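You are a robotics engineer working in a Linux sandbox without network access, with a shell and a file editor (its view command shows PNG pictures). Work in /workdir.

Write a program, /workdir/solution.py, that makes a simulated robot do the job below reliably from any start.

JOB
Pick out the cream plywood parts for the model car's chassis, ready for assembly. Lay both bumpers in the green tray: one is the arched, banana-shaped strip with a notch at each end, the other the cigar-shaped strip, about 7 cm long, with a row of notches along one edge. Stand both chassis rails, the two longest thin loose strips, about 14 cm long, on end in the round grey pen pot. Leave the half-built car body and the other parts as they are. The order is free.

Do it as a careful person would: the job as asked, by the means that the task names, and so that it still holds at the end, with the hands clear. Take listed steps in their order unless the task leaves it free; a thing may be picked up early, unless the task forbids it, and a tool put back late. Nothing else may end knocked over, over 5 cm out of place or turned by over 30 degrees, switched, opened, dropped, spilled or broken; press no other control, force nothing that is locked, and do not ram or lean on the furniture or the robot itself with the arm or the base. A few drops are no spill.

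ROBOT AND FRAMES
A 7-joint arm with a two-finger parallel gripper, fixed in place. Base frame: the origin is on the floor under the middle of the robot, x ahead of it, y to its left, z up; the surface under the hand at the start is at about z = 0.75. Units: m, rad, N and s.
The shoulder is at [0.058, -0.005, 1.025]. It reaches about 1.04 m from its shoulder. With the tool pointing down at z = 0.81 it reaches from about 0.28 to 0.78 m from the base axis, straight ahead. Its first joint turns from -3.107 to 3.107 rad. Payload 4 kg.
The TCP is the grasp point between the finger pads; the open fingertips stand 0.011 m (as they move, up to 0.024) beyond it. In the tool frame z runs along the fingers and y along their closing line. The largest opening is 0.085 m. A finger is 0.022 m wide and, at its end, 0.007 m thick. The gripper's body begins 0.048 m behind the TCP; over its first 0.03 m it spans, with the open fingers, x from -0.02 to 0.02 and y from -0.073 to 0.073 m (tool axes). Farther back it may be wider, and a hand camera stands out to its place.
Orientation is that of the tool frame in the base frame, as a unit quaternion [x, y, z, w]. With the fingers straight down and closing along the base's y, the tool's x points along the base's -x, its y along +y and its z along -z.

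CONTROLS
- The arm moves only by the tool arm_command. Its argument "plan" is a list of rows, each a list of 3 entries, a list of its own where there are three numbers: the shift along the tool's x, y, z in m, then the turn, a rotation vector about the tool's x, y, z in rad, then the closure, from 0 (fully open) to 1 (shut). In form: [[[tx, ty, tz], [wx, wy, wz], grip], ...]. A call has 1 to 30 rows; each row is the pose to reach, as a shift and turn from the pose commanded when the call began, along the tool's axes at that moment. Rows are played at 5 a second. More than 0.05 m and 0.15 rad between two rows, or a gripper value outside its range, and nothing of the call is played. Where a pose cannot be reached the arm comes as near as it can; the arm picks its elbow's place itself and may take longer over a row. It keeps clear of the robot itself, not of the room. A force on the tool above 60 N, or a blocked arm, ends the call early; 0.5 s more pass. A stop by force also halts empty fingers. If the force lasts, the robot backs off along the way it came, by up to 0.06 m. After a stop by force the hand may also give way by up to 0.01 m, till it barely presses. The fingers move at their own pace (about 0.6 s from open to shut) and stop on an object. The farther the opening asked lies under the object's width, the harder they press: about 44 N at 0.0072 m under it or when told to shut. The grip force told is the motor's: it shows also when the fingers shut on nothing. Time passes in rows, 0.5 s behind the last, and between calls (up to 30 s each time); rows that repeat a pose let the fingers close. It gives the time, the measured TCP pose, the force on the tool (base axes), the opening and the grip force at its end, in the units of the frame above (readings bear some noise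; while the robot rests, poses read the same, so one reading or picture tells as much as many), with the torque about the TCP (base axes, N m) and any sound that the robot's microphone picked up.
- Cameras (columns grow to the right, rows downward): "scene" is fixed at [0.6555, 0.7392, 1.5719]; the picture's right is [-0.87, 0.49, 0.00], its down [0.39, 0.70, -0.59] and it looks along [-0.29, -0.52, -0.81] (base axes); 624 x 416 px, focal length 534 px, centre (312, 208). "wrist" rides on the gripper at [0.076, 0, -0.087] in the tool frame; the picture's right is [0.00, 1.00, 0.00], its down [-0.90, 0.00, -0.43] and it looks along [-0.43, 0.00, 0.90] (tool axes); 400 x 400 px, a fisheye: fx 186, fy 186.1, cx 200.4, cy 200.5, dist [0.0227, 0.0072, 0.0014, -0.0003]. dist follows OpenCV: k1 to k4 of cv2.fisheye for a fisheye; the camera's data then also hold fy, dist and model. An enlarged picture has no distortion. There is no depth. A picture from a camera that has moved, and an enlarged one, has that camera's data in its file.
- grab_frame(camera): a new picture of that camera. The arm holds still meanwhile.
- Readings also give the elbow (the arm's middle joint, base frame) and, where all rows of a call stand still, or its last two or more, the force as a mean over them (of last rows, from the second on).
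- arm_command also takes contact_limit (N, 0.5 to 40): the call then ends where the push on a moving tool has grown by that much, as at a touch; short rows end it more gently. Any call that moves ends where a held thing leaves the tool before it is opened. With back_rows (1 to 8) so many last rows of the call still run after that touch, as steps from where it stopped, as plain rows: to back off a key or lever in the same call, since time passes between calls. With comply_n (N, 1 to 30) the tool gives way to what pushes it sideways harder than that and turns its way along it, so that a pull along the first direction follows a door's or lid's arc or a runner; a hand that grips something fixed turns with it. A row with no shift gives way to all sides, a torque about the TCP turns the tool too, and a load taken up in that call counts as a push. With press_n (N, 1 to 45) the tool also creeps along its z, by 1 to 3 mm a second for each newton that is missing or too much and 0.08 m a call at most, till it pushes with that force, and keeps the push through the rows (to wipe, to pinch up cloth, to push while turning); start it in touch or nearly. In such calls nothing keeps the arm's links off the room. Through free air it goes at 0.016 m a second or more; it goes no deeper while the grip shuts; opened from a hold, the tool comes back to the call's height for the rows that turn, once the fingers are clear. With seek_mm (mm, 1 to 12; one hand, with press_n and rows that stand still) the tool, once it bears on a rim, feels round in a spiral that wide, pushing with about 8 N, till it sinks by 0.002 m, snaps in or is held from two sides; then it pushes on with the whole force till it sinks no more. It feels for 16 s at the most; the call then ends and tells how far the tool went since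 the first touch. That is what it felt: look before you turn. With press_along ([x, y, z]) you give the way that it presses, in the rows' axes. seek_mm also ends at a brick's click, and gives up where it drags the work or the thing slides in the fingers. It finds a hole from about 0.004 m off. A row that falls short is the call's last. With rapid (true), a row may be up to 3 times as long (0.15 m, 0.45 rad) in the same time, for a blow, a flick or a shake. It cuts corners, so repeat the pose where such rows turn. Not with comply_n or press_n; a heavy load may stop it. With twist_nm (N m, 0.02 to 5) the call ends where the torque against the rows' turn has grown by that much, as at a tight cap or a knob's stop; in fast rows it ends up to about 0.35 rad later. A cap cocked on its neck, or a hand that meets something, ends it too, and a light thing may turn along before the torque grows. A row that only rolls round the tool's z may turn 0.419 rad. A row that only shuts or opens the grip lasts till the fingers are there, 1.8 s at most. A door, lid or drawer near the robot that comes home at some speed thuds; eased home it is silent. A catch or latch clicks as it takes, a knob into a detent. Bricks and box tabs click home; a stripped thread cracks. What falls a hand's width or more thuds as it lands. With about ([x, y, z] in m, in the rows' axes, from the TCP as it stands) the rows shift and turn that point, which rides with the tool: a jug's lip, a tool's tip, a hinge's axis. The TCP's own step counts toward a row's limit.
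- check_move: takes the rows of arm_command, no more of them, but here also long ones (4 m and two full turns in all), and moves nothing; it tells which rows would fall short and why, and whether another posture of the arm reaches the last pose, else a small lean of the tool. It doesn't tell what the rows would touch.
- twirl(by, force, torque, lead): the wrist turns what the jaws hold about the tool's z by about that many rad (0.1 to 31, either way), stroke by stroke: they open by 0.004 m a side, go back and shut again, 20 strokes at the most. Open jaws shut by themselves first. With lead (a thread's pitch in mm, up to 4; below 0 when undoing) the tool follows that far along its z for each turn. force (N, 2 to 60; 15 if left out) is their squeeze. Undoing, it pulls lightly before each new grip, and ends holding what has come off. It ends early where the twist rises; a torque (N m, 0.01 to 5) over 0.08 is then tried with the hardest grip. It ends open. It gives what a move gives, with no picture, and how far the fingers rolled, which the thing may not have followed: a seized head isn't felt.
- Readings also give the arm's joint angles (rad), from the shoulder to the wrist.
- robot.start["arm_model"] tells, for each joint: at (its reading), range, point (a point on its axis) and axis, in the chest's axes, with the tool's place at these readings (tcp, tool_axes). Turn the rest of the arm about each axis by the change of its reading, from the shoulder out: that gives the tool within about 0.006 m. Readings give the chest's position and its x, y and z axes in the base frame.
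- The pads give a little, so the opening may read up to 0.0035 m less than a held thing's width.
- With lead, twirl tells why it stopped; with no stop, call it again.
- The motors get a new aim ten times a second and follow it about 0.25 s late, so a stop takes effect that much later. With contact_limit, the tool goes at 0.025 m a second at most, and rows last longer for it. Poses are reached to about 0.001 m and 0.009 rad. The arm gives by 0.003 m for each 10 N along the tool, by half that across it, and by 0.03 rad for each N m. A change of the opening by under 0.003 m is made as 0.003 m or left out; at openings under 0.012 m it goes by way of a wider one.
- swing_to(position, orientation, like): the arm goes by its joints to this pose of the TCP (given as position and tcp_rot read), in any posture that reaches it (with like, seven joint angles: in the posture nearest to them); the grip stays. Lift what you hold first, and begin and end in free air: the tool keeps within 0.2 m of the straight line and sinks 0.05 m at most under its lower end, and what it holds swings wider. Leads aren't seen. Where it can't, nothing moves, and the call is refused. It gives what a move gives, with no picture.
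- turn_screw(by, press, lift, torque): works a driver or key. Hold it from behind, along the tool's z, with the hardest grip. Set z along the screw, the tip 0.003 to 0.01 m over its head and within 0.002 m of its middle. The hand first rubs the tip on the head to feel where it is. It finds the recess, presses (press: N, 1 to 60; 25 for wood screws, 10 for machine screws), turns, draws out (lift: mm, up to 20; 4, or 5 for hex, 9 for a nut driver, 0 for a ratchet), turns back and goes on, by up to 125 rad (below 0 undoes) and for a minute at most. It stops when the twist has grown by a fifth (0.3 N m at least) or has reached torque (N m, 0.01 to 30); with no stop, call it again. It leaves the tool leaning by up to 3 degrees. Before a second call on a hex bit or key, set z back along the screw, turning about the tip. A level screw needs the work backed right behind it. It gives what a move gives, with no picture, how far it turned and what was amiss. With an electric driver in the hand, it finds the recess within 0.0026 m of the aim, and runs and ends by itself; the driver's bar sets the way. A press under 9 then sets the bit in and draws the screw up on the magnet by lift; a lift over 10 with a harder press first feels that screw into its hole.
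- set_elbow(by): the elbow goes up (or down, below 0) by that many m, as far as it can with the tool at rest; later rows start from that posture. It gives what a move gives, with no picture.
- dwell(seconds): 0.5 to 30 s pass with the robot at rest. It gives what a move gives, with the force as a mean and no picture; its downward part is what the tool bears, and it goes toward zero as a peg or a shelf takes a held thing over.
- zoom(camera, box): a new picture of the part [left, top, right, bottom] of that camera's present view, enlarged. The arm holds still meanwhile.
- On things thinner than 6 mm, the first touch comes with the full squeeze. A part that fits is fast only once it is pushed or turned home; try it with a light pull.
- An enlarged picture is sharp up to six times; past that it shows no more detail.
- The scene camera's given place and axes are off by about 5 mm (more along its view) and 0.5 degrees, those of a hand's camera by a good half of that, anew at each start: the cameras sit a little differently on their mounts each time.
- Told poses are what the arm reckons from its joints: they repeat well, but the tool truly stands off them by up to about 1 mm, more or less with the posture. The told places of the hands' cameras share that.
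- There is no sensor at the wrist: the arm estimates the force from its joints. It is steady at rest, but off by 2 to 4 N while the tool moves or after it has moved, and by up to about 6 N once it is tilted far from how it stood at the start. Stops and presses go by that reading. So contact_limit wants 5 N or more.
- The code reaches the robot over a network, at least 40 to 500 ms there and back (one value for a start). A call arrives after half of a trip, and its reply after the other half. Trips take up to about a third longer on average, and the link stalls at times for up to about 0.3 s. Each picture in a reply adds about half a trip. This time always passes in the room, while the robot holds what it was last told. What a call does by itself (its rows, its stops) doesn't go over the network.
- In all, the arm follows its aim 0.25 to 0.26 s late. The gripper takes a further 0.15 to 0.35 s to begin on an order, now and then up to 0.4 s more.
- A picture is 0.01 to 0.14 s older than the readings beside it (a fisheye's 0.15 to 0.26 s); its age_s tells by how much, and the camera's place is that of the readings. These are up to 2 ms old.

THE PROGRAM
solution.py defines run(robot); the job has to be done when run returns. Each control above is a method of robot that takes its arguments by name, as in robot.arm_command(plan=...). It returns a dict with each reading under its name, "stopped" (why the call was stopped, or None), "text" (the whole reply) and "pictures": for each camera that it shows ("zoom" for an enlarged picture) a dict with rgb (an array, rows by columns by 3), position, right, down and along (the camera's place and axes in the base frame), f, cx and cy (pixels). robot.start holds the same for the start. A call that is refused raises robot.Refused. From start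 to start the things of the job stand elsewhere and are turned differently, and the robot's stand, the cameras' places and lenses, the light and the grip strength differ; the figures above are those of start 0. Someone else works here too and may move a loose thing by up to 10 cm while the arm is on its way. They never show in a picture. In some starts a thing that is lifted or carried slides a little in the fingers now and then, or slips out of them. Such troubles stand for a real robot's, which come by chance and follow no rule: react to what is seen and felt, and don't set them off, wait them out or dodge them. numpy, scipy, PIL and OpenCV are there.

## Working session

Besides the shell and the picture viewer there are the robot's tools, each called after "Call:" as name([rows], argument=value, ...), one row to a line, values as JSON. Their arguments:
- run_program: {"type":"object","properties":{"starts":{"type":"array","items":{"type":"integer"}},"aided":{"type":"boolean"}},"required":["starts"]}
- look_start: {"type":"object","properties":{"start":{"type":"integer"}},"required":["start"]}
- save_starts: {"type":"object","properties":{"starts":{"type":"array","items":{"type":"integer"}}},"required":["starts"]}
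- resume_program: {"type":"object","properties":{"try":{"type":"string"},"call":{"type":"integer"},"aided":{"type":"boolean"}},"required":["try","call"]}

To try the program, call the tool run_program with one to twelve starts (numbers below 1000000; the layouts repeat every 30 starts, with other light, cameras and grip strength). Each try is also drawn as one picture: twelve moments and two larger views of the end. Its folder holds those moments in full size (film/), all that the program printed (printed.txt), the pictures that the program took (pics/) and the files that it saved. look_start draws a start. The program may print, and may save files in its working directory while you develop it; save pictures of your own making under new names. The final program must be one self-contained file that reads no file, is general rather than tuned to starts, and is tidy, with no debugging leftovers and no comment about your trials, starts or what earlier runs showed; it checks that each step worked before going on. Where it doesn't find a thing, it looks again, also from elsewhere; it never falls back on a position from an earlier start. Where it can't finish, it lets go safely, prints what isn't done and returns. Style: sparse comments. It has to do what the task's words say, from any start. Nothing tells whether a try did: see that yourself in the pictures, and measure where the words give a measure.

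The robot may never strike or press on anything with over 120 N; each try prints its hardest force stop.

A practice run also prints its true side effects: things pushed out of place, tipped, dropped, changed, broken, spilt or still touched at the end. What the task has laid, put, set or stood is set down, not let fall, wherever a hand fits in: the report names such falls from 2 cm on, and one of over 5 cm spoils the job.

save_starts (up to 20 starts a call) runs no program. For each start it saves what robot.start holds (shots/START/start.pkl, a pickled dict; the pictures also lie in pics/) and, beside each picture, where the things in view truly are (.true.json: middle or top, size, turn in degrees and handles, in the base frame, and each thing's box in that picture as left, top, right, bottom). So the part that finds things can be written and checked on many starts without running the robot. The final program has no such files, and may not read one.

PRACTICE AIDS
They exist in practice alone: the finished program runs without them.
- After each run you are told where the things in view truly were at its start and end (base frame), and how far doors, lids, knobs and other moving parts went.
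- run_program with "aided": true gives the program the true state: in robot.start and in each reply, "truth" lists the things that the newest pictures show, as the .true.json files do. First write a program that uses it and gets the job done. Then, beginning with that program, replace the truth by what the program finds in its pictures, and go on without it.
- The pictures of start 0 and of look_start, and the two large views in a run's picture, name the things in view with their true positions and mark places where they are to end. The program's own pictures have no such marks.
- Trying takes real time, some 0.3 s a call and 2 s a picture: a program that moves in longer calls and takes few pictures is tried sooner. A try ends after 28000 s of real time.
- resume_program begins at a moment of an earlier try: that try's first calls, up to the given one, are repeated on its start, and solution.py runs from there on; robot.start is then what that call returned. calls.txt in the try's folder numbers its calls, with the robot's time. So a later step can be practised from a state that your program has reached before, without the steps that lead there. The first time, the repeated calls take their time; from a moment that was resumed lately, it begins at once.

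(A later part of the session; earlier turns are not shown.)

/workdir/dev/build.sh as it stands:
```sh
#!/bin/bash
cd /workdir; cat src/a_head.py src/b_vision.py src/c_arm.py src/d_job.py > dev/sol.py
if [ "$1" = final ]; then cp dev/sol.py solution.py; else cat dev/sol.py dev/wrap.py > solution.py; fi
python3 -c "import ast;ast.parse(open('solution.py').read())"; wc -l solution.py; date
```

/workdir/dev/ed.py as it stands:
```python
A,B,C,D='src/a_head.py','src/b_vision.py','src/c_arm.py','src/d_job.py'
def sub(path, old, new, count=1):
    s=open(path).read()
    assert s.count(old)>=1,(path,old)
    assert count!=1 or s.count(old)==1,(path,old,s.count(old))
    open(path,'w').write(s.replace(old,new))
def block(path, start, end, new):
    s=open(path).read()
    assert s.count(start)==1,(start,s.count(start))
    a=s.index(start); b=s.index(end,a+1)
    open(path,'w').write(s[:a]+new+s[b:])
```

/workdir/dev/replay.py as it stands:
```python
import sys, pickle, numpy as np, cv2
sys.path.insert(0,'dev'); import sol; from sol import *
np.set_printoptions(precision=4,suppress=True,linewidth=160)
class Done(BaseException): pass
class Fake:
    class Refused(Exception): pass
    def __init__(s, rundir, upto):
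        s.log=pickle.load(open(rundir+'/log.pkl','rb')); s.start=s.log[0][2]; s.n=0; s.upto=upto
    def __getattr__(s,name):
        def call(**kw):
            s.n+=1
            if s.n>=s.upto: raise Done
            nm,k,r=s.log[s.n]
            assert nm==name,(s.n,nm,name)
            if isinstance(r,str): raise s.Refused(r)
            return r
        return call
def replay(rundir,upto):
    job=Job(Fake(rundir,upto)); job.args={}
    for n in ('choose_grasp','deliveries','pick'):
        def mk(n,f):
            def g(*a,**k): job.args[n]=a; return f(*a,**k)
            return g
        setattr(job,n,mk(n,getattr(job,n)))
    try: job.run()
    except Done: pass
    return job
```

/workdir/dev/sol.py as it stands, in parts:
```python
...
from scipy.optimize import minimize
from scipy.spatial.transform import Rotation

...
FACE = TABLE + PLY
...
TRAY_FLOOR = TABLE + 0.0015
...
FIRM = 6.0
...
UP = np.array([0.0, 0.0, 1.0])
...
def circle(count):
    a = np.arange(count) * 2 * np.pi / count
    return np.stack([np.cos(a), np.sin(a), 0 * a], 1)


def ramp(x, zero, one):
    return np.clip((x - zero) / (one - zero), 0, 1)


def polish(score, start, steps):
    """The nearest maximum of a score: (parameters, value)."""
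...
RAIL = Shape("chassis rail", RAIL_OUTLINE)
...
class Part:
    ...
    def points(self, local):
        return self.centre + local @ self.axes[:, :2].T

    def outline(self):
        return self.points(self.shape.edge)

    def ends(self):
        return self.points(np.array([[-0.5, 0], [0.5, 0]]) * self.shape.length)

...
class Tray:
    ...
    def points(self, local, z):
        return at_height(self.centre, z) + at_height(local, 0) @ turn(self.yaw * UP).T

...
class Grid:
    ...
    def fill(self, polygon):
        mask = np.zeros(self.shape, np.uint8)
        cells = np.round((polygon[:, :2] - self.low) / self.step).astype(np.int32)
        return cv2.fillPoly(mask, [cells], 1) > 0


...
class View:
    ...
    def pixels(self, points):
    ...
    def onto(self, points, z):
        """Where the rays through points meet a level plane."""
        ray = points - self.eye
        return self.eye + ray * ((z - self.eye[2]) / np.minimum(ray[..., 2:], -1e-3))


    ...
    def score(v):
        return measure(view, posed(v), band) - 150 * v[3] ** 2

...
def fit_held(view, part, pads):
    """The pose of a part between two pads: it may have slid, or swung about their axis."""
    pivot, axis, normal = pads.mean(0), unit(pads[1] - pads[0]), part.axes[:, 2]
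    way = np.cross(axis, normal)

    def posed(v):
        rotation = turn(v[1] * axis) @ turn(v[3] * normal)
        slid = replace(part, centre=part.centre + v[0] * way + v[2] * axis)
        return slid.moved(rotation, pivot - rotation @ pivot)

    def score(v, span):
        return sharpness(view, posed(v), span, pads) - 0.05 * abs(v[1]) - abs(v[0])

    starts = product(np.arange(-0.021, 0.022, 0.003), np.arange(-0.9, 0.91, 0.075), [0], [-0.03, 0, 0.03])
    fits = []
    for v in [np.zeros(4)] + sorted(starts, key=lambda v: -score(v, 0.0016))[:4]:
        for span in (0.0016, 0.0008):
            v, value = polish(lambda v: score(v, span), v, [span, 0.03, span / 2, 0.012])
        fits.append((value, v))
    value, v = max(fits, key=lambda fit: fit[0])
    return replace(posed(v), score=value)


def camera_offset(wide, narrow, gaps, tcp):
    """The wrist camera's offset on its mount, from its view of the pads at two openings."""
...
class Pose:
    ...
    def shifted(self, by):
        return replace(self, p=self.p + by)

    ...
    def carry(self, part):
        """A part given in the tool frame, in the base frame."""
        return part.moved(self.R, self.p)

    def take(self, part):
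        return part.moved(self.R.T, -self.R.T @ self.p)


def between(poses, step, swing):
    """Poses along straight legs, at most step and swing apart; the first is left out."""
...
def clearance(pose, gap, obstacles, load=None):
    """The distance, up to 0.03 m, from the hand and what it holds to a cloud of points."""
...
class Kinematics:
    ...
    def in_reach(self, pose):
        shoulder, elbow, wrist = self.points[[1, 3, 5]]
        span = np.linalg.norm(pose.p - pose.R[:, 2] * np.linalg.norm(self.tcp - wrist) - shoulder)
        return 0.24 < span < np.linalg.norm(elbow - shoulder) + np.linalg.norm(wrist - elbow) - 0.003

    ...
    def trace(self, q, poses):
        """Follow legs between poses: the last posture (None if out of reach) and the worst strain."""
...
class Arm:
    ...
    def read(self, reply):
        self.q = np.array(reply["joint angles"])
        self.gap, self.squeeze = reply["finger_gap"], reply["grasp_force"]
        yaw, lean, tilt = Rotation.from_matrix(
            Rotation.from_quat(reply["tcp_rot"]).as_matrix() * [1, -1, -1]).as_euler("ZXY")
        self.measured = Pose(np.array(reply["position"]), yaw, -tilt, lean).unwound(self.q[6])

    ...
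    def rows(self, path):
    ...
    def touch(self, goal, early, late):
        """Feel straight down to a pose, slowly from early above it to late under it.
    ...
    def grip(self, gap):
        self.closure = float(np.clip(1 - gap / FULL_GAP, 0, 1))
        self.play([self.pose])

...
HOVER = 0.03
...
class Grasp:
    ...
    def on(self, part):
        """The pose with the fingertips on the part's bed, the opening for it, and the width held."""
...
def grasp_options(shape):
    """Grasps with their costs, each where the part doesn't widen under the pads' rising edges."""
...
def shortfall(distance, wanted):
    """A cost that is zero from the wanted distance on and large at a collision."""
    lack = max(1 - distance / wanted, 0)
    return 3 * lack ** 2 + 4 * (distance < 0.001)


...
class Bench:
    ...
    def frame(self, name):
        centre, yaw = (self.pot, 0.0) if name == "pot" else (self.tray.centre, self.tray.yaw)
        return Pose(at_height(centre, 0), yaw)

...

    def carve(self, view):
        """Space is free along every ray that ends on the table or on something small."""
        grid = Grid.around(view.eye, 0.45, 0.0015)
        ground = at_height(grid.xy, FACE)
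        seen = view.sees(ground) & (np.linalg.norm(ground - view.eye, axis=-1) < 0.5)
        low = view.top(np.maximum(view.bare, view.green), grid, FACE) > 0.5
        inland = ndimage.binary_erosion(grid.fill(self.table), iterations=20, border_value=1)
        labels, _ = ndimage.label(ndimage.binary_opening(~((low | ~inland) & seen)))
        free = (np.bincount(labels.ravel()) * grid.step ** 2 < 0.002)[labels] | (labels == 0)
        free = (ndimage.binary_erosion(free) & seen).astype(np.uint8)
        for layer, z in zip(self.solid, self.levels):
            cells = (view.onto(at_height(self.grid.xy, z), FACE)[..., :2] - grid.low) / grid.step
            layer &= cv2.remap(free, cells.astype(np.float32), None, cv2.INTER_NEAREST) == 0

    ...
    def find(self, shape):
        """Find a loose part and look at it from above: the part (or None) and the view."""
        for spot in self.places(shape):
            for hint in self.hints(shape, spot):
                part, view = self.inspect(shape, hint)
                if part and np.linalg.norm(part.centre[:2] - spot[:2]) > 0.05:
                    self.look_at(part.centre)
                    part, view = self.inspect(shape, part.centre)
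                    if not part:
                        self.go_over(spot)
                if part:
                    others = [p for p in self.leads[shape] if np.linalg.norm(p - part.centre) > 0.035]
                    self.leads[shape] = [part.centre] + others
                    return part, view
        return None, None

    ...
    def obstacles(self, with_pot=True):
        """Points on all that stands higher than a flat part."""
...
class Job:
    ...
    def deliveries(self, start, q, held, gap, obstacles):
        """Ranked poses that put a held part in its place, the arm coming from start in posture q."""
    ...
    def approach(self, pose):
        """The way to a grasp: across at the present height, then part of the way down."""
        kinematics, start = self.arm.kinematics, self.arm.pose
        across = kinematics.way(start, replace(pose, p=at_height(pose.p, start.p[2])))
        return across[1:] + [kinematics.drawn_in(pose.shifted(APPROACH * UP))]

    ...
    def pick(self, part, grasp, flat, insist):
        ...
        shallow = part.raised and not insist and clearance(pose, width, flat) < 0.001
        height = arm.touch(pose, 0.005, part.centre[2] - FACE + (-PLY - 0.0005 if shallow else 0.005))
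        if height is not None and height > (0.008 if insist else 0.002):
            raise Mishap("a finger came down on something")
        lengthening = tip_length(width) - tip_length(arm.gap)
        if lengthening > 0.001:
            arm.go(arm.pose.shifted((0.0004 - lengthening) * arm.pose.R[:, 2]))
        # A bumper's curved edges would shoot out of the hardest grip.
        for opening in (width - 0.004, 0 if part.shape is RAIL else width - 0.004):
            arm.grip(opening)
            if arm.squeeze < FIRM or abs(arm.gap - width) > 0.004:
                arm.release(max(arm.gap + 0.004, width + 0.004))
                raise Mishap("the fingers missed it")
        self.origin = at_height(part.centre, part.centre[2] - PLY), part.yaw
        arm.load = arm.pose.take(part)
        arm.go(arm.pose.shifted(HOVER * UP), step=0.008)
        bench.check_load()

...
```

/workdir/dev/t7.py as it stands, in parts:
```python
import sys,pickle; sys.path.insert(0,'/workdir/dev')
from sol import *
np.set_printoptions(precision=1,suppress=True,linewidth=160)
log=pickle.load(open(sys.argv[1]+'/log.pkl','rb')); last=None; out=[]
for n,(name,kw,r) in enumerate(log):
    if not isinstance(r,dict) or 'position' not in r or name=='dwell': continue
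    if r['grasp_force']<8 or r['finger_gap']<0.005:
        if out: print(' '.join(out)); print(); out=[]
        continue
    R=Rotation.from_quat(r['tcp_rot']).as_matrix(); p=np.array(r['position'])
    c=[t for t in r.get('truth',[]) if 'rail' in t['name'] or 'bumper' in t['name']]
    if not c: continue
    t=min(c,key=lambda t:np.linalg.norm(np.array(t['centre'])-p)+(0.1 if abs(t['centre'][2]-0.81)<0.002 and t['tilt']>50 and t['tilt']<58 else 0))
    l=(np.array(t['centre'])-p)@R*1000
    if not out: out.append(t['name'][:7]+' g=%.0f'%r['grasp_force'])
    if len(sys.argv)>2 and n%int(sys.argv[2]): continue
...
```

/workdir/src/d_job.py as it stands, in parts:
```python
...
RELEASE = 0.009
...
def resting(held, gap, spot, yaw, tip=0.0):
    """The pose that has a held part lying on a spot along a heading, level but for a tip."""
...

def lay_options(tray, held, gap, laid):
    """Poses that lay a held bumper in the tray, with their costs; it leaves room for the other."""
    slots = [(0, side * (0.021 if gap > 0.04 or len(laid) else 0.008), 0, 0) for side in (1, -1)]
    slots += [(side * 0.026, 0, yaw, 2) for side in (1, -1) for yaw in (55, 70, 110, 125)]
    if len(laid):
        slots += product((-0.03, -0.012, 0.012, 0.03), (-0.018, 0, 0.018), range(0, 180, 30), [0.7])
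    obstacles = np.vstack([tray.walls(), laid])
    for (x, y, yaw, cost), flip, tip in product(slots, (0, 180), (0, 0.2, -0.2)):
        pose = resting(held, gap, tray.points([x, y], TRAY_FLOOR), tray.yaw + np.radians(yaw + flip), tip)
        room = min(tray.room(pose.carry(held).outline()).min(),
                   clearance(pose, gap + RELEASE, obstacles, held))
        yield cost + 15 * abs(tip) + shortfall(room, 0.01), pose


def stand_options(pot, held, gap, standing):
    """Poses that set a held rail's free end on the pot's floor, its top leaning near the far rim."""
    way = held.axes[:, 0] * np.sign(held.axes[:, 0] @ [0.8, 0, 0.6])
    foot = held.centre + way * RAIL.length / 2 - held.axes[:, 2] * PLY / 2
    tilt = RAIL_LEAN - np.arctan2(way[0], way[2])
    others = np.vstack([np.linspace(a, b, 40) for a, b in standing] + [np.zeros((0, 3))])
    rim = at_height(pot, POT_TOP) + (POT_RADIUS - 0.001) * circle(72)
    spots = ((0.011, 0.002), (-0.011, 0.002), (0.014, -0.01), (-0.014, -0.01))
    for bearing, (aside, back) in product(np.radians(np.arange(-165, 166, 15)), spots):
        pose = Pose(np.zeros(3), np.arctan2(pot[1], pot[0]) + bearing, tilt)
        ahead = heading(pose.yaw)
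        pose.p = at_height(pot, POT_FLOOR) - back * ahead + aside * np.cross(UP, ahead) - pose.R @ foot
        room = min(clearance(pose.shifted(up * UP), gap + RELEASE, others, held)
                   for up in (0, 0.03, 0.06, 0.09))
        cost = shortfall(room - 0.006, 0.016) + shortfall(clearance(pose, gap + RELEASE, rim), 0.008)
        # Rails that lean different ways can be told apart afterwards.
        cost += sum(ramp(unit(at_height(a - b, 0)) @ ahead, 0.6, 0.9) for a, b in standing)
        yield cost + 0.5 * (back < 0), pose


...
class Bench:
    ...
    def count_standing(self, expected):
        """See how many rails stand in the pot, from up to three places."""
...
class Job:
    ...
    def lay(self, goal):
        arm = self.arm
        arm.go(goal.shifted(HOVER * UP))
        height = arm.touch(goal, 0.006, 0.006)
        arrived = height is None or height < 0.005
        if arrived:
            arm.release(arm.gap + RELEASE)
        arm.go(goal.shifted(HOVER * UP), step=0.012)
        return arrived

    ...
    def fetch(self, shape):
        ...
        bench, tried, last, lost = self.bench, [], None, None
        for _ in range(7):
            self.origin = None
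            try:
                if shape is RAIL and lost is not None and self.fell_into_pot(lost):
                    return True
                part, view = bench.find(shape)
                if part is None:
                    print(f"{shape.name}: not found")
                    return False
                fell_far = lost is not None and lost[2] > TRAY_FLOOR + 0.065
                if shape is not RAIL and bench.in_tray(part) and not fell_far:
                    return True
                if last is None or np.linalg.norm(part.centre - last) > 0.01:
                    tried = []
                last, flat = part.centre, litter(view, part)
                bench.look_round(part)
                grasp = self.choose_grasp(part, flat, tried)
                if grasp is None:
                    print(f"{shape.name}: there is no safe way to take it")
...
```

View /workdir/dev/o.png

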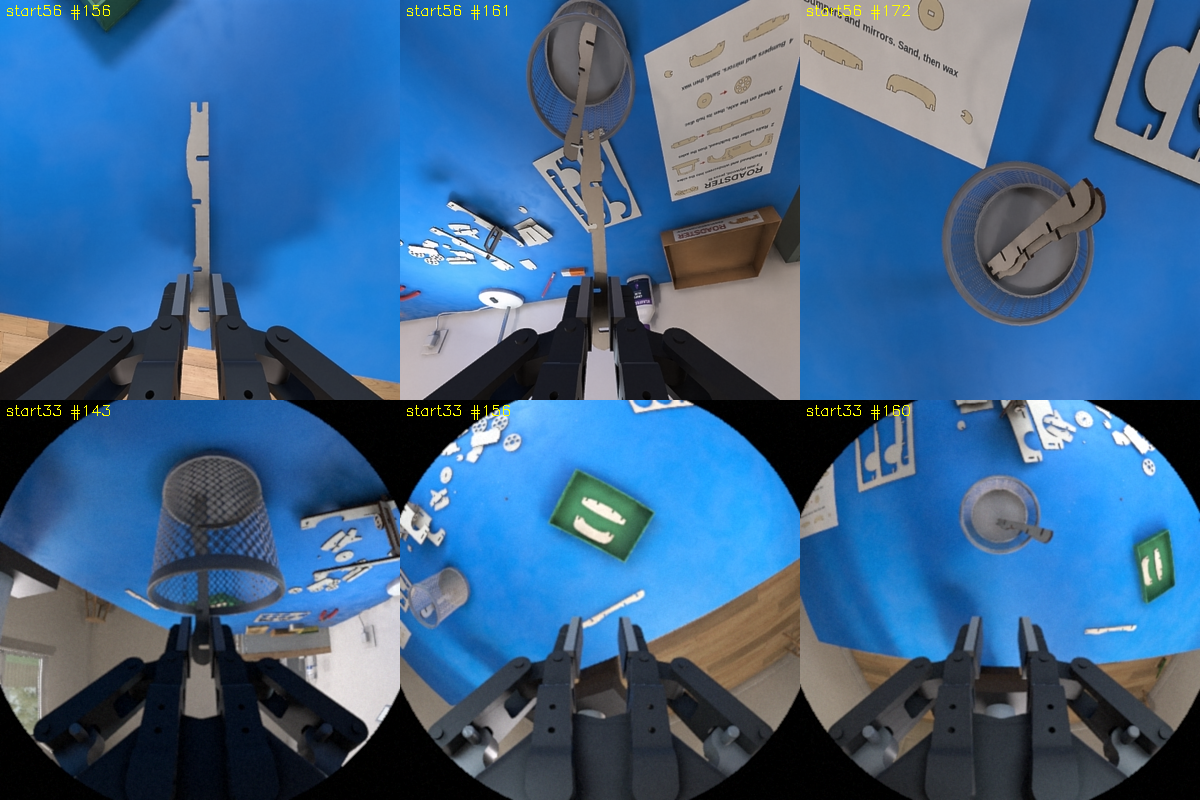

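```bash
cd /workdir; cat > dev/t28.py <<'E'
# collect held-part views with truth
import pickle,sys,glob,re,os,numpy as np
data=[]
for run in sorted(glob.glob('/workdir/runs/02[2-9]*')+glob.glob('/workdir/runs/019*')):
    if not os.path.exists(run+'/log.pkl'): continue
    log=pickle.load(open(run+'/log.pkl','rb')); L=open(run+'/trace.txt').read().split('\n'); out=[]; n=0
    for l in L:
        m=re.match(r'\s+#(\d+) ',l)
        if m: n=int(m[1])
        m=re.match(r' fit_held -> <(\S+) c=(\[.*\]) yaw=(\S+) pitch=(\S+) s=(\S+)>',l)
        if m and m[1]=='chassi':
            c=np.array(eval(m[2])); T=[t for t in log[n][2].get('truth',[]) if 'rail' in t['name']]
            if not T: continue
            t=min(T,key=lambda t:np.linalg.norm(t['centre']-c))
            out.append(f"#{n} z{c[2]:.2f} s={float(m[5]):.2f} e={1000*np.linalg.norm(t['centre']-c):.0f} p={abs(float(m[4]))-min(t['tilt'],180-t['tilt']):.0f} gap={1000*log[n-1][2]['finger_gap']:.1f}")
    print(run[-11:],' | '.join(o for o in out if 'z0.78 s=1' not in o and 'z0.78 s=0.9' not in o))
E
python dev/t28.py
```

```text
019_start19 #126 z0.96 s=0.95 e=3 p=-2 gap=12.7 | #161 z0.96 s=0.95 e=3 p=-1 gap=12.7
019_start20 #119 z0.95 s=0.98 e=4 p=-0 gap=12.9 | #155 z0.96 s=0.91 e=3 p=0 gap=12.4
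019_start21 #113 z0.96 s=0.92 e=5 p=-0 gap=12.8 | #151 z0.96 s=0.98 e=5 p=-1 gap=12.8
019_start22 #117 z0.96 s=0.89 e=3 p=-1 gap=12.7 | #155 z0.95 s=0.97 e=5 p=-1 gap=12.5 | #165 z0.95 s=0.94 e=5 p=-1 gap=12.5 | #208 z0.95 s=0.98 e=4 p=-0 gap=12.7 | #246 z0.95 s=0.97 e=4 p=-1 gap=12.5 | #284 z0.96 s=0.77 e=4 p=-0 gap=12.7 | #289 z0.96 s=0.95 e=5 p=-1 gap=12.7
019_start26 #176 z0.96 s=0.95 e=4 p=-0 gap=12.8 | #218 z0.97 s=0.90 e=4 p=-2 gap=12.4
/019_start5 #116 z0.96 s=0.86 e=4 p=-0 gap=12.7 | #152 z0.96 s=0.95 e=1 p=1 gap=12.7
/019_start7 #155 z0.95 s=0.95 e=3 p=1 gap=12.8 | #160 z0.96 s=0.94 e=4 p=1 gap=12.8 | #198 z0.96 s=0.86 e=3 p=-1 gap=12.8
/019_start9 #113 z0.97 s=0.99 e=2 p=0 gap=12.9 | #149 z0.96 s=0.79 e=2 p=1 gap=12.9
022_start10 #147 z0.96 s=0.87 e=3 p=1 gap=12.8 | #185 z0.94 s=0.77 e=5 p=0 gap=13.2 | #190 z0.95 s=0.92 e=4 p=1 gap=13.2
022_start22 #148 z0.96 s=0.94 e=3 p=-1 gap=12.7 | #184 z0.95 s=0.97 e=5 p=-2 gap=12.7
022_start26 #147 z0.95 s=0.96 e=3 p=-0 gap=12.8 | #189 z0.96 s=0.78 e=3 p=0 gap=12.4
/022_start4 #160 z0.94 s=0.98 e=4 p=1 gap=13.0 | #165 z0.95 s=0.99 e=3 p=1 gap=13.0 | #200 z0.96 s=1.00 e=3 p=-0 gap=13.0
/022_start6 #153 z0.96 s=0.96 e=3 p=-0 gap=12.8 | #188 z0.96 s=0.99 e=2 p=-0 gap=12.8
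/022_start7 #117 z0.96 s=0.88 e=3 p=-1 gap=12.8 | #153 z0.96 s=0.90 e=2 p=0 gap=12.5
023_start11 #125 z0.96 s=0.98 e=3 p=-2 gap=12.7 | #166 z0.96 s=0.95 e=4 p=0 gap=12.7
023_start12 #119 z0.95 s=0.82 e=4 p=0 gap=12.8 | #156 z0.96 s=0.93 e=3 p=-1 gap=12.4
023_start14 #151 z0.97 s=0.98 e=3 p=-1 gap=12.5 | #156 z0.96 s=0.81 e=3 p=-0 gap=12.5 | #213 z0.97 s=0.98 e=3 p=-1 gap=12.5
023_start25 #128 z0.96 s=0.99 e=3 p=-1 gap=12.5 | #133 z0.97 s=0.70 e=4 p=-2 gap=10.4 | #138 z0.96 s=0.71 e=4 p=1 gap=10.4 | #173 z0.96 s=0.96 e=3 p=-1 gap=12.8
/023_start4 #157 z0.95 s=0.97 e=3 p=-0 gap=13.0 | #219 z0.96 s=0.99 e=3 p=-0 gap=12.2
/023_start6 #126 z0.96 s=0.95 e=4 p=-1 gap=12.8 | #161 z0.96 s=0.98 e=3 p=-0 gap=12.8
024_start13 #118 z0.96 s=0.98 e=3 p=-1 gap=12.7 | #159 z0.95 s=0.85 e=2 p=-0 gap=12.7
024_start14 #124 z0.96 s=0.97 e=3 p=0 gap=12.5 | #165 z0.97 s=0.93 e=3 p=0 gap=12.8
024_start16 #121 z0.95 s=0.92 e=4 p=-1 gap=12.9 | #161 z0.97 s=0.93 e=3 p=1 gap=12.9
024_start17 #126 z0.95 s=0.96 e=3 p=0 gap=12.8 | #161 z0.96 s=0.89 e=3 p=-1 gap=12.8
024_start18 #130 z0.96 s=0.84 e=3 p=-0 gap=12.7 | #135 z0.96 s=0.88 e=3 p=-0 gap=12.7
024_start23 #137 z0.96 s=0.86 e=3 p=0 gap=12.7 | #174 z0.97 s=0.91 e=3 p=0 gap=12.5
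024_start24 #120 z0.96 s=0.99 e=3 p=-1 gap=12.8 | #161 z0.95 s=0.91 e=2 p=-0 gap=12.8
024_start26 #141 z0.96 s=0.64 e=3 p=-2 gap=12.8 | #181 z0.96 s=0.94 e=3 p=0 gap=12.4
024_start27 #119 z0.96 s=0.97 e=3 p=-0 gap=12.8 | #155 z0.96 s=0.94 e=3 p=-2 gap=12.8
024_start28 #121 z0.96 s=0.82 e=2 p=-0 gap=12.5 | #157 z0.96 s=0.90 e=3 p=-1 gap=12.9
024_start29 #121 z0.95 s=0.94 e=3 p=0 gap=12.7 | #161 z0.97 s=0.95 e=3 p=0 gap=12.5
/024_start4 #138 z0.95 s=0.96 e=3 p=0 gap=13.0 | #174 z0.96 s=0.97 e=3 p=-0 gap=13.0
025_start30 #119 z0.96 s=0.89 e=3 p=-2 gap=12.2 | #155 z0.95 s=0.93 e=4 p=-2 gap=12.9
025_start31 #120 z0.96 s=0.99 e=3 p=-1 gap=12.9 | #176 z0.96 s=0.90 e=2 p=-0 gap=12.9
025_start32 
025_start33 #138 z0.96 s=0.90 e=2 p=0 gap=12.7 | #193 z0.96 s=0.93 e=3 p=-0 gap=12.7
025_start35 #122 z0.96 s=0.88 e=3 p=0 gap=12.9 | #157 z0.96 s=0.93 e=3 p=-0 gap=12.9
025_start37 #120 z0.96 s=0.91 e=3 p=0 gap=12.9 | #155 z0.96 s=0.78 e=5 p=-2 gap=12.9
025_start38 #119 z0.96 s=0.93 e=2 p=0 gap=12.8 | #124 z0.96 s=0.95 e=2 p=1 gap=12.8 | #159 z0.96 s=0.83 e=3 p=-1 gap=12.8
025_start39 #119 z0.97 s=0.94 e=2 p=-0 gap=12.5 | #159 z0.96 s=0.99 e=3 p=0 gap=12.7
025_start45 #119 z0.96 s=0.98 e=2 p=-1 gap=12.9 | #182 z0.97 s=0.97 e=2 p=0 gap=12.9
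025_start48 #154 z0.96 s=0.80 e=2 p=-0 gap=12.8 | #194 z0.96 s=0.90 e=2 p=-1 gap=12.8
025_start53 #129 z0.96 s=0.97 e=3 p=-1 gap=12.8
025_start56 #125 z0.96 s=0.96 e=2 p=1 gap=12.8 | #161 z0.99 s=0.43 e=43 p=-40 gap=10.4
```

```bash
cd /workdir; cat > dev/t29.py <<'E'
from replay import *
import sol
sol.print=lambda *a:None
calls=[]
_f=sol.fit_held
def f(view,part,pads):
    r=_f(view,part,pads); calls.append((view,part,pads,r)); return r
sol.fit_held=f
job=replay(sys.argv[1],int(sys.argv[2]))
pickle.dump(calls[-1],open('/workdir/dev/held.pkl','wb'))
view,part,pads,r=calls[-1]
print(part.centre,part.ends(),pads)
T=[t for t in job.robot.log[job.robot.n-1][2]['truth'] if 'rail' in t['name']]; print(T)
im=cv2.resize(view.rgb[...,::-1].astype(np.uint8),None,fx=2,fy=2)
for p,c in ((part,(0,0,255)),(r,(0,255,0))):
    for u in view.pixels(p.outline())*2: cv2.circle(im,tuple(u.astype(int)),1,c,-1)
cv2.imwrite('dev/o.png',im)
E
python dev/t29.py runs/025_start56 162; python dev/t7.py runs/025_start56 | tail -14
```

```text
[0.2578 0.7247 0.9531] [[0.2983 0.7461 1.0041]
 [0.2173 0.7034 0.9022]] [[0.2832 0.732  0.9821]
 [0.2786 0.7413 0.9821]]
[{'name': 'chassis rail', 'centre': [0.269, 0.726, 0.961], 'size': [0.137, 0.013, 0.003], 'yaw': -149.0, 'tilt': 48, 'foot_top_z': [0.909, 1.014]}, {'name': 'chassis rail', 'centre': [0.24, 0.696, 0.81], 'size': [0.137, 0.013, 0.003], 'yaw': -168.0, 'tilt': 54, 'foot_top_z': [0.754, 0.867]}]
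front b g=19 #41(-8,-0,25) #42(-8,-0,25) #43(-7,1,25) #47(-7,-0,24) #51(-7,0,24) #52(-7,1,24) #53(-7,0,24)

rear bu g=19 #83(-3,-0,20) #84(-3,0,20) #85(-3,-0,20) #89(-5,-1,19) #93(-5,-1,18) #94(-5,-0,19) #95(-5,-0,18)

chassis g=19 #117(33,-0,47) #118(33,-0,48) #119(32,-0,48) #123(32,-1,48) #127(33,-1,48) #128(33,-2,47) #129(32,-2,48)

chassis g=15 #152(36,-1,40) #153(36,-1,40) #154(35,-1,40) #158(36,-1,40) #159(24,-4,35) #163(24,-3,36) #164(25,-3,31)
```

View /workdir/dev/o.png

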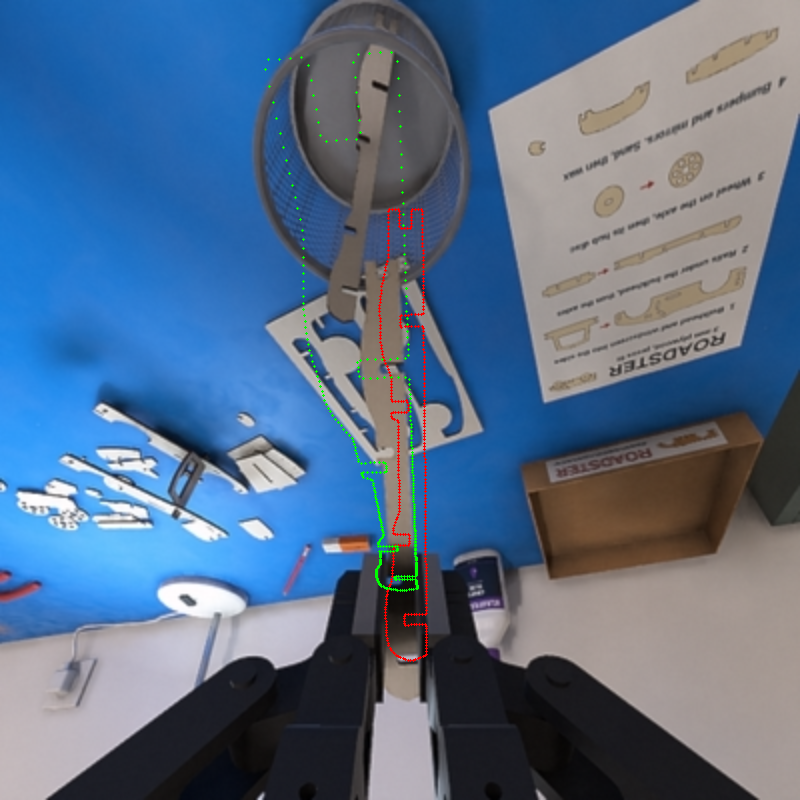

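```bash
cd /workdir; cat > dev/e9.py <<'E'
import sys; sys.path.insert(0,'dev')
from ed import *
block(B, '    starts = product(np.arange(-0.021', '    value, v = max(fits', '''    fits = []
    for skews in ([-0.03, 0, 0.03], [-0.12, -0.09, -0.06, 0.06, 0.09, 0.12]):
        starts = product(np.arange(-0.024, 0.025, 0.003), np.arange(-0.9, 0.91, 0.075), [0], skews)
        for v in [np.zeros(4)] + sorted(starts, key=lambda v: -score(v, 0.0016))[:4]:
            for span in (0.0016, 0.0008):
                v, value = polish(lambda v: score(v, span), v, [span, 0.03, span / 2, 0.012])
            fits.append((value, v))
        if max(fit[0] for fit in fits) > 0.8:
            break
''')
# carve with a known part
sub(D, '''    def carve(self, view):
        """Space is free along every ray that ends on the table or on something small."""''',
'''    def carve(self, view, part=None):
        """Space is free along every ray that ends on the table, on something small or on a part."""''')
sub(D, '''        inland = ndimage.binary_erosion(grid.fill(self.table), iterations=20, border_value=1)
''', '''        if part:
            low |= ndimage.binary_dilation(grid.fill(view.onto(part.outline(), FACE)), iterations=2)
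        inland = ndimage.binary_erosion(grid.fill(self.table), iterations=20, border_value=1)
''')
sub(D, '''                    self.leads[shape] = [part.centre] + others
''', '''                    self.leads[shape] = [part.centre] + others
                    self.carve(view, part)
''')
sub(D, '''        for opening in (width - 0.004, 0 if part.shape is RAIL else width - 0.004):
            arm.grip(opening)
            if arm.squeeze < FIRM or abs(arm.gap - width) > 0.004:''',
'''        for opening, least in ((width - 0.004, 2.0), (0 if part.shape is RAIL else width - 0.004, FIRM)):
            arm.grip(opening)
            if arm.squeeze < least or abs(arm.gap - width) > 0.004:''')
E
python dev/e9.py; dev/build.sh; python - <<'E'
import sys,pickle,time; sys.path.insert(0,'/workdir/dev')
from sol import *
view,part,pads,r=pickle.load(open('/workdir/dev/held.pkl','rb'))
t=time.time(); r=fit_held(view,part,pads); print(r.centre,r.score,np.degrees(np.arcsin(r.axes[2,0])),time.time()-t)
E
```

```text
1681 solution.py
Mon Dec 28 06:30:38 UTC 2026
[0.26770521 0.72514712 0.96307058] 0.8677244672499346 -48.22782598090596 2.6750216484069824
```

```bash
cd /workdir; cat > dev/e10.py <<'E'
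import sys; sys.path.insert(0,'dev')
from ed import *
sub(D, '''                    print(f"{shape.name}: not found")
''', '''                    print(f"{shape.name}: not found")
                    if shape is RAIL:
                        self.stood = bench.count_standing(2)
''')
E
python dev/e10.py; dev/build.sh; grep -E "choose_grasp|fit_held|route|lay ->" runs/025_start30/trace.txt | sed -n 1,14p | cut -c1-260; grep -E "choose_grasp|fit_held|route|lay ->" runs/025_start38/trace.txt | sed -n 1,14p | cut -c1-260; grep -n -B2 "choose_grasp" runs/025_start30/trace.txt | grep check; grep -n -B2 "choose_grasp" runs/025_start38/trace.txt | grep check
```

```text
1683 solution.py
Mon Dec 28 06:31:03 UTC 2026
 choose_grasp -> Grasp(along=np.float64(0.0), facing=1, tilt=np.float64(-0.15707963267948966), endwise=False) (2.4s)
 fit_held -> <cigar- c=[0.5776, 0.4036, 0.7827] yaw=33.8 pitch=0.0 s=1.000> (0.5s)
 route -> [<Pose [0.5791, 0.4048, 0.8932] [33.9, -9.0, 0.0]>, <Pose [0.601, 0.3542, 0.8932] [35.5, -9.0, 0.0]>, <Pose [0.6229, 0.3035, 0.8182] [37.1, -9.0, 0.0]>, <Pose [0.6448, 0.2529, 0.8057] [38.6, -8.9, 0.0]>] (0.1s)
 fit_held -> <cigar- c=[0.6636, 0.1997, 0.7846] yaw=40.4 pitch=0.8 s=0.997> (0.7s)
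 lay -> True (0.0s)
 choose_grasp -> Grasp(along=np.float64(0.004), facing=-1, tilt=np.float64(0.15707963267948966), endwise=False) (5.2s)
 fit_held -> <banana c=[0.5707, 0.4461, 0.7826] yaw=-2.2 pitch=3.0 s=0.914> (0.5s)
 route -> [<Pose [0.5697, 0.4411, 0.8934] [171.6, 9.0, 0.0]>, <Pose [0.5965, 0.4003, 0.8934] [161.9, 7.3, 0.0]>, <Pose [0.6154, 0.3534, 0.8934] [152.1, 5.6, 0.0]>, <Pose [0.6342, 0.3064, 0.8059] [142.4, 3.9, 0.0]>] (0.1s)
 fit_held -> <banana c=[0.6687, 0.2151, 0.7899] yaw=-49.6 pitch=10.3 s=0.833> (0.5s)
 lay -> True (0.0s)
 choose_grasp -> Grasp(along=np.float64(-0.04537878387081807), facing=1, tilt=np.float64(0.3490658503988659), endwise=False) (3.7s)
 fit_held -> <chassi c=[0.1758, 0.3747, 0.7838] yaw=-84.6 pitch=1.2 s=0.993> (0.5s)
 route -> [<Pose [0.1719, 0.4218, 0.8187] [-85.4, 20.0, 0.0]>, <Pose [0.2304, 0.4301, 0.8312] [-81.4, 10.3, 0.0]>, <Pose [0.2889, 0.4383, 0.8687] [-77.4, 0.5, 0.0]>, <Pose [0.3474, 0.4466, 0.9562] [-73.5, -9.2, 0.0]>] (1.3s)
 fit_held -> <chassi c=[0.471, 0.4525, 0.9561] yaw=-61.8 pitch=-47.2 s=0.885> (1.0s)
 choose_grasp -> Grasp(along=np.float64(0.0), facing=1, tilt=np.float64(0.24434609527920614), endwise=False) (1.8s)
 fit_held -> <cigar- c=[0.5756, 0.4039, 0.7829] yaw=34.6 pitch=-0.0 s=0.999> (0.7s)
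 route -> [<Pose [0.5746, 0.4033, 0.8183] [34.1, 14.0, 0.0]>, <Pose [0.6046, 0.3541, 0.8183] [14.2, 14.0, 0.0]>, <Pose [0.6345, 0.3048, 0.8058] [-5.8, 14.0, 0.0]>, <Pose [0.6645, 0.2555, 0.8058] [-25.7, 14.0, 0.0]>] (0.1s)
 fit_held -> <cigar- c=[0.6947, 0.2044, 0.785] yaw=-45.3 pitch=-0.0 s=1.000> (0.7s)
 lay -> True (0.0s)
 choose_grasp -> Grasp(along=np.float64(0.004), facing=1, tilt=np.float64(-0.15707963267948966), endwise=False) (3.9s)
 fit_held -> <banana c=[0.5704, 0.4428, 0.7831] yaw=-3.0 pitch=-0.3 s=0.777> (0.4s)
 route -> [<Pose [0.5762, 0.4462, 0.8053] [-8.3, -9.0, 0.0]>, <Pose [0.5977, 0.3991, 0.8053] [1.3, -6.6, 0.0]>, <Pose [0.6191, 0.3519, 0.8053] [10.9, -4.3, 0.0]>, <Pose [0.6405, 0.3047, 0.8178] [20.6, -1.9, 0.0]>] (0.1s)
 fit_held -> <banana c=[0.6847, 0.2063, 0.7905] yaw=45.9 pitch=10.5 s=0.763> (0.5s)
 lay -> True (0.0s)
 choose_grasp -> Grasp(along=np.float64(-0.04690192378864669), facing=1, tilt=np.float64(0.5235987755982988), endwise=False) (1.8s)
 fit_held -> <chassi c=[0.6374, 0.1145, 0.7831] yaw=-59.2 pitch=0.0 s=0.996> (0.5s)
 route -> [<Pose [0.6114, 0.1593, 0.8183] [-59.5, 30.0, 0.0]>, <Pose [0.5793, 0.209, 0.8308] [-57.3, 20.2, 0.0]>, <Pose [0.5471, 0.2586, 0.8558] [-55.2, 10.5, 0.0]>, <Pose [0.515, 0.3083, 0.8933] [-53.0, 0.7, 0.0]>] (1.8s)
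 fit_held -> <chassi c=[0.4237, 0.4508, 0.962] yaw=-45.5 pitch=-58.2 s=0.932> (0.7s)
60-   #28 check every row is in reach
126-   #67 check every row is in reach
183-   #101 check every row is in reach
242-   #136 check every row is in reach
60-   #28 check every row is in reach
127-   #67 check every row is in reach
184-   #101 check every row is in reach
252-   #141 check every row is in reach
```

```bash
cd /workdir; cat > dev/t30.py <<'E'
from replay import *
import sol
sol.print=lambda *a:None
job=replay(sys.argv[1],int(sys.argv[2])); self=job
part,flat,tried=job.args['choose_grasp']; arm=job.arm
tall=job.bench.obstacles(); beyond=tall; rows=[]
print(part.shape.name, 'laid',[ (p.centre.round(3),round(np.degrees(p.yaw))) for p in job.bench.laid.values()])
for cost,grasp in grasp_options(part.shape):
    pose,gap,width=grasp.on(part)
    down = between([self.approach(pose)[-1], pose.shifted(HOVER * UP), pose], 0.016, 1)
    room = min(clearance(step, gap, tall) for step in down)
    if room>-0.002 and arm.kinematics.in_reach(pose):
        rows.append((cost+shortfall(room,0.012)+shortfall(clearance(pose,gap,flat),0.004),grasp,room,clearance(pose,gap,flat)))
    elif grasp.endwise: print('endwise out',round(np.degrees(grasp.tilt)),round(room,4))
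for c,grasp,room,fl in sorted(rows,key=lambda r:r[0])[:14]:
    pose,_,width=grasp.on(part); hover=pose.shifted(HOVER*UP)
    q,strain=arm.kinematics.trace(arm.q,[arm.pose,*self.approach(pose),hover,pose,hover])
    ends=self.deliveries(hover,q,pose.take(part),width,beyond) if q is not None else []
    s=''
    if ends:
        loc=job.bench.frame('tray').take(ends[0][1].carry(pose.take(part))); s=f"{ends[0][0]:.2f} at {loc.centre[:2].round(3)} yaw {np.degrees(loc.yaw):.0f}"
    print(f"{c:.2f} along {grasp.along:.3f} f {grasp.facing} t {np.degrees(grasp.tilt):.0f} e {grasp.endwise} room {room:.4f} flat {fl:.4f} strain {strain:.2f} ->",s)
E
export OMP_NUM_THREADS=1; (python dev/t30.py runs/025_start30 67 > /tmp/a.txt 2>&1 & python dev/t30.py runs/025_start38 67 > /tmp/b.txt 2>&1; wait); cat /tmp/a.txt /tmp/b.txt
```

```text
banana-shaped bumper laid [(array([ 0.001, -0.008, -0.754]), 180)]
endwise out 21 -0.0198
endwise out -21 -0.0198
endwise out 14 -0.0191
endwise out -14 -0.0191
endwise out 29 -0.0198
endwise out -29 -0.0198
endwise out 9 -0.0189
endwise out -9 -0.0189
1.36 along 0.004 f -1 t 9 e False room 0.0122 flat 0.0108 strain 0.14 -> 5.15 at [-0.012 -0.   ] yaw -90
1.99 along 0.000 f 1 t -9 e False room 0.0044 flat 0.0103 strain 0.29 -> 5.28 at [0.03 0.  ] yaw -90
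1.99 along 0.000 f -1 t 9 e False room 0.0044 flat 0.0103 strain 0.13 -> 5.08 at [0.03 0.  ] yaw -90
2.03 along 0.004 f 1 t -9 e False room 0.0063 flat 0.0108 strain 0.30 -> 5.29 at [-0.03  0.  ] yaw 90
2.94 along 0.008 f -1 t 9 e False room 0.0171 flat 0.0111 strain 0.21 -> 5.12 at [0.03 0.  ] yaw -120
3.08 along 0.008 f 1 t -9 e False room 0.0094 flat 0.0111 strain 0.37 -> 5.27 at [0.03 0.  ] yaw -120
9.34 along -0.004 f 1 t -9 e False room -0.0018 flat 0.0118 strain 0.25 -> 5.24 at [0.03 0.  ] yaw -90
9.34 along -0.004 f -1 t 9 e False room -0.0018 flat 0.0118 strain 0.09 -> 5.05 at [0.03 0.  ] yaw -90
10.80 along 0.008 f 1 t 9 e False room -0.0016 flat 0.0111 strain 0.18 -> 5.29 at [-0.012 -0.   ] yaw 90
banana-shaped bumper laid [(array([ 0.002, -0.009, -0.754]), 0)]
endwise out 21 -0.0036
endwise out -21 -0.0036
endwise out 14 -0.0035
endwise out -14 -0.0035
endwise out 29 -0.0036
endwise out -29 -0.0036
endwise out 9 -0.0028
endwise out -9 -0.0028
2.70 along 0.004 f 1 t -9 e False room 0.0040 flat 0.0108 strain 0.10 -> 5.08 at [-0.012  0.   ] yaw -90
2.70 along 0.004 f -1 t 9 e False room 0.0040 flat 0.0108 strain 0.23 -> 5.03 at [-0.03  0.  ] yaw 90
3.13 along 0.008 f 1 t -9 e False room 0.0090 flat 0.0111 strain 0.14 -> 5.09 at [-0.012  0.   ] yaw -90
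3.13 along 0.008 f -1 t 9 e False room 0.0090 flat 0.0111 strain 0.28 -> 5.11 at [-0.03  0.  ] yaw 90
```

```bash
cd /workdir; cat > dev/e11.py <<'E'
import sys; sys.path.insert(0,'dev')
from ed import *
block(D, 'def lay_options(', 'def stand_options(', '''def lay_options(tray, held, gap, laid):
    """Poses that lay a held bumper in the tray, with their costs; it leaves room for the other."""
    offsets = (0.021, 0.015) if gap > 0.04 or len(laid) else (0.008,)
    slots = [(0, side * offset, 0, 0) for side in (1, -1) for offset in offsets]
    slots += [(side * 0.026, 0, yaw, 2) for side in (1, -1) for yaw in (55, 70, 110, 125)]
    if len(laid):
        slots += product((-0.03, -0.012, 0.012, 0.03), (-0.018, 0, 0.018), range(0, 180, 30), [0.7])
    walls = tray.walls()
    for (x, y, yaw, cost), flip, tip in product(slots, (0, 180), (0, 0.2, -0.2)):
        pose = resting(held, gap, tray.points([x, y], TRAY_FLOOR), tray.yaw + np.radians(yaw + flip), tip)
        outline = pose.carry(held).outline()
        room = min(tray.room(outline).min(), clearance(pose, gap + RELEASE, walls),
                   cdist(outline[::3, :2], laid[::3, :2]).min(initial=1) - 0.001)
        # A finger may come down on the other bumper: that leaves a drop of only its thickness.
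        cost += ramp(clearance(pose, gap + RELEASE, laid), 0.005, 0)
        yield cost + 15 * abs(tip) + shortfall(room, 0.01), pose


''')
sub(A, 'from scipy.spatial.transform', 'from scipy.spatial.distance import cdist\nfrom scipy.spatial.transform')
sub(D, 'arrived = height is None or height < 0.005', 'arrived = height is None or height < 0.007')
sub(D, 'height = arm.touch(goal, 0.006, 0.006)', 'height = arm.touch(goal, 0.007, 0.006)')
E
python dev/e11.py; dev/build.sh; export OMP_NUM_THREADS=1; (python dev/t30.py runs/025_start30 67 > /tmp/a.txt 2>&1 & python dev/t30.py runs/025_start38 67 > /tmp/b.txt 2>&1; wait); cat /tmp/a.txt /tmp/b.txt | grep -v "endwise out"; (python dev/t30.py runs/025_start37 67 > /tmp/a.txt 2>&1 & python dev/t30.py runs/025_start39 67 > /tmp/b.txt 2>&1; wait); head -5 /tmp/a.txt /tmp/b.txt
```

```text
1688 solution.py
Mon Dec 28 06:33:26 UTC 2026
banana-shaped bumper laid [(array([ 0.001, -0.008, -0.754]), 180)]
1.36 along 0.004 f -1 t 9 e False room 0.0122 flat 0.0108 strain 0.14 -> 3.52 at [0.    0.015] yaw -0
1.99 along 0.000 f 1 t -9 e False room 0.0044 flat 0.0103 strain 0.29 -> 3.52 at [0.    0.015] yaw -0
1.99 along 0.000 f -1 t 9 e False room 0.0044 flat 0.0103 strain 0.13 -> 3.24 at [0.    0.015] yaw -0
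2.03 along 0.004 f 1 t -9 e False room 0.0063 flat 0.0108 strain 0.30 -> 3.81 at [0.    0.015] yaw -0
2.94 along 0.008 f -1 t 9 e False room 0.0171 flat 0.0111 strain 0.21 -> 4.30 at [0.    0.015] yaw 0
3.08 along 0.008 f 1 t -9 e False room 0.0094 flat 0.0111 strain 0.37 -> 4.58 at [0.    0.015] yaw -0
9.34 along -0.004 f 1 t -9 e False room -0.0018 flat 0.0118 strain 0.25 -> 3.64 at [0.    0.015] yaw 0
9.34 along -0.004 f -1 t 9 e False room -0.0018 flat 0.0118 strain 0.09 -> 3.36 at [0.    0.015] yaw -0
10.80 along 0.008 f 1 t 9 e False room -0.0016 flat 0.0111 strain 0.18 -> 4.42 at [0.    0.015] yaw -0
banana-shaped bumper laid [(array([ 0.002, -0.009, -0.754]), 0)]
2.70 along 0.004 f 1 t -9 e False room 0.0040 flat 0.0108 strain 0.10 -> 3.32 at [-0.     0.015] yaw -0
2.70 along 0.004 f -1 t 9 e False room 0.0040 flat 0.0108 strain 0.23 -> 3.43 at [-0.     0.015] yaw -0
3.13 along 0.008 f 1 t -9 e False room 0.0090 flat 0.0111 strain 0.14 -> 4.15 at [-0.     0.015] yaw 0
3.13 along 0.008 f -1 t 9 e False room 0.0090 flat 0.0111 strain 0.28 -> 4.24 at [-0.     0.015] yaw -0
==> /tmp/a.txt <==
banana-shaped bumper laid [(array([-0.001,  0.008, -0.754]), -179)]
0.00 along -0.004 f 1 t 21 e True room 0.0142 flat 0.0229 strain 0.01 -> 0.45 at [ 0.    -0.021] yaw 180
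0.00 along -0.004 f -1 t -21 e True room 0.0142 flat 0.0229 strain 0.12 -> 0.45 at [ 0.    -0.021] yaw 180
0.10 along -0.002 f 1 t 14 e True room 0.0134 flat 0.0216 strain 0.01 -> 0.14 at [ 0.    -0.021] yaw 180
0.10 along -0.002 f -1 t -14 e True room 0.0134 flat 0.0216 strain 0.14 -> 0.19 at [ 0.    -0.021] yaw 180

==> /tmp/b.txt <==
banana-shaped bumper laid [(array([-0.   , -0.009, -0.754]), -180)]
0.00 along 0.000 f -1 t 21 e False room 0.0148 flat 0.0107 strain inf -> 
0.00 along -0.004 f 1 t 21 e True room 0.0141 flat 0.0130 strain 0.05 -> 0.09 at [0.    0.021] yaw -180
0.00 along -0.004 f -1 t -21 e True room 0.0141 flat 0.0130 strain 0.10 -> 0.14 at [0.    0.021] yaw -180
0.10 along 0.000 f -1 t 14 e False room 0.0134 flat 0.0104 strain 0.21 -> 3.18 at [0.    0.015] yaw -0
```

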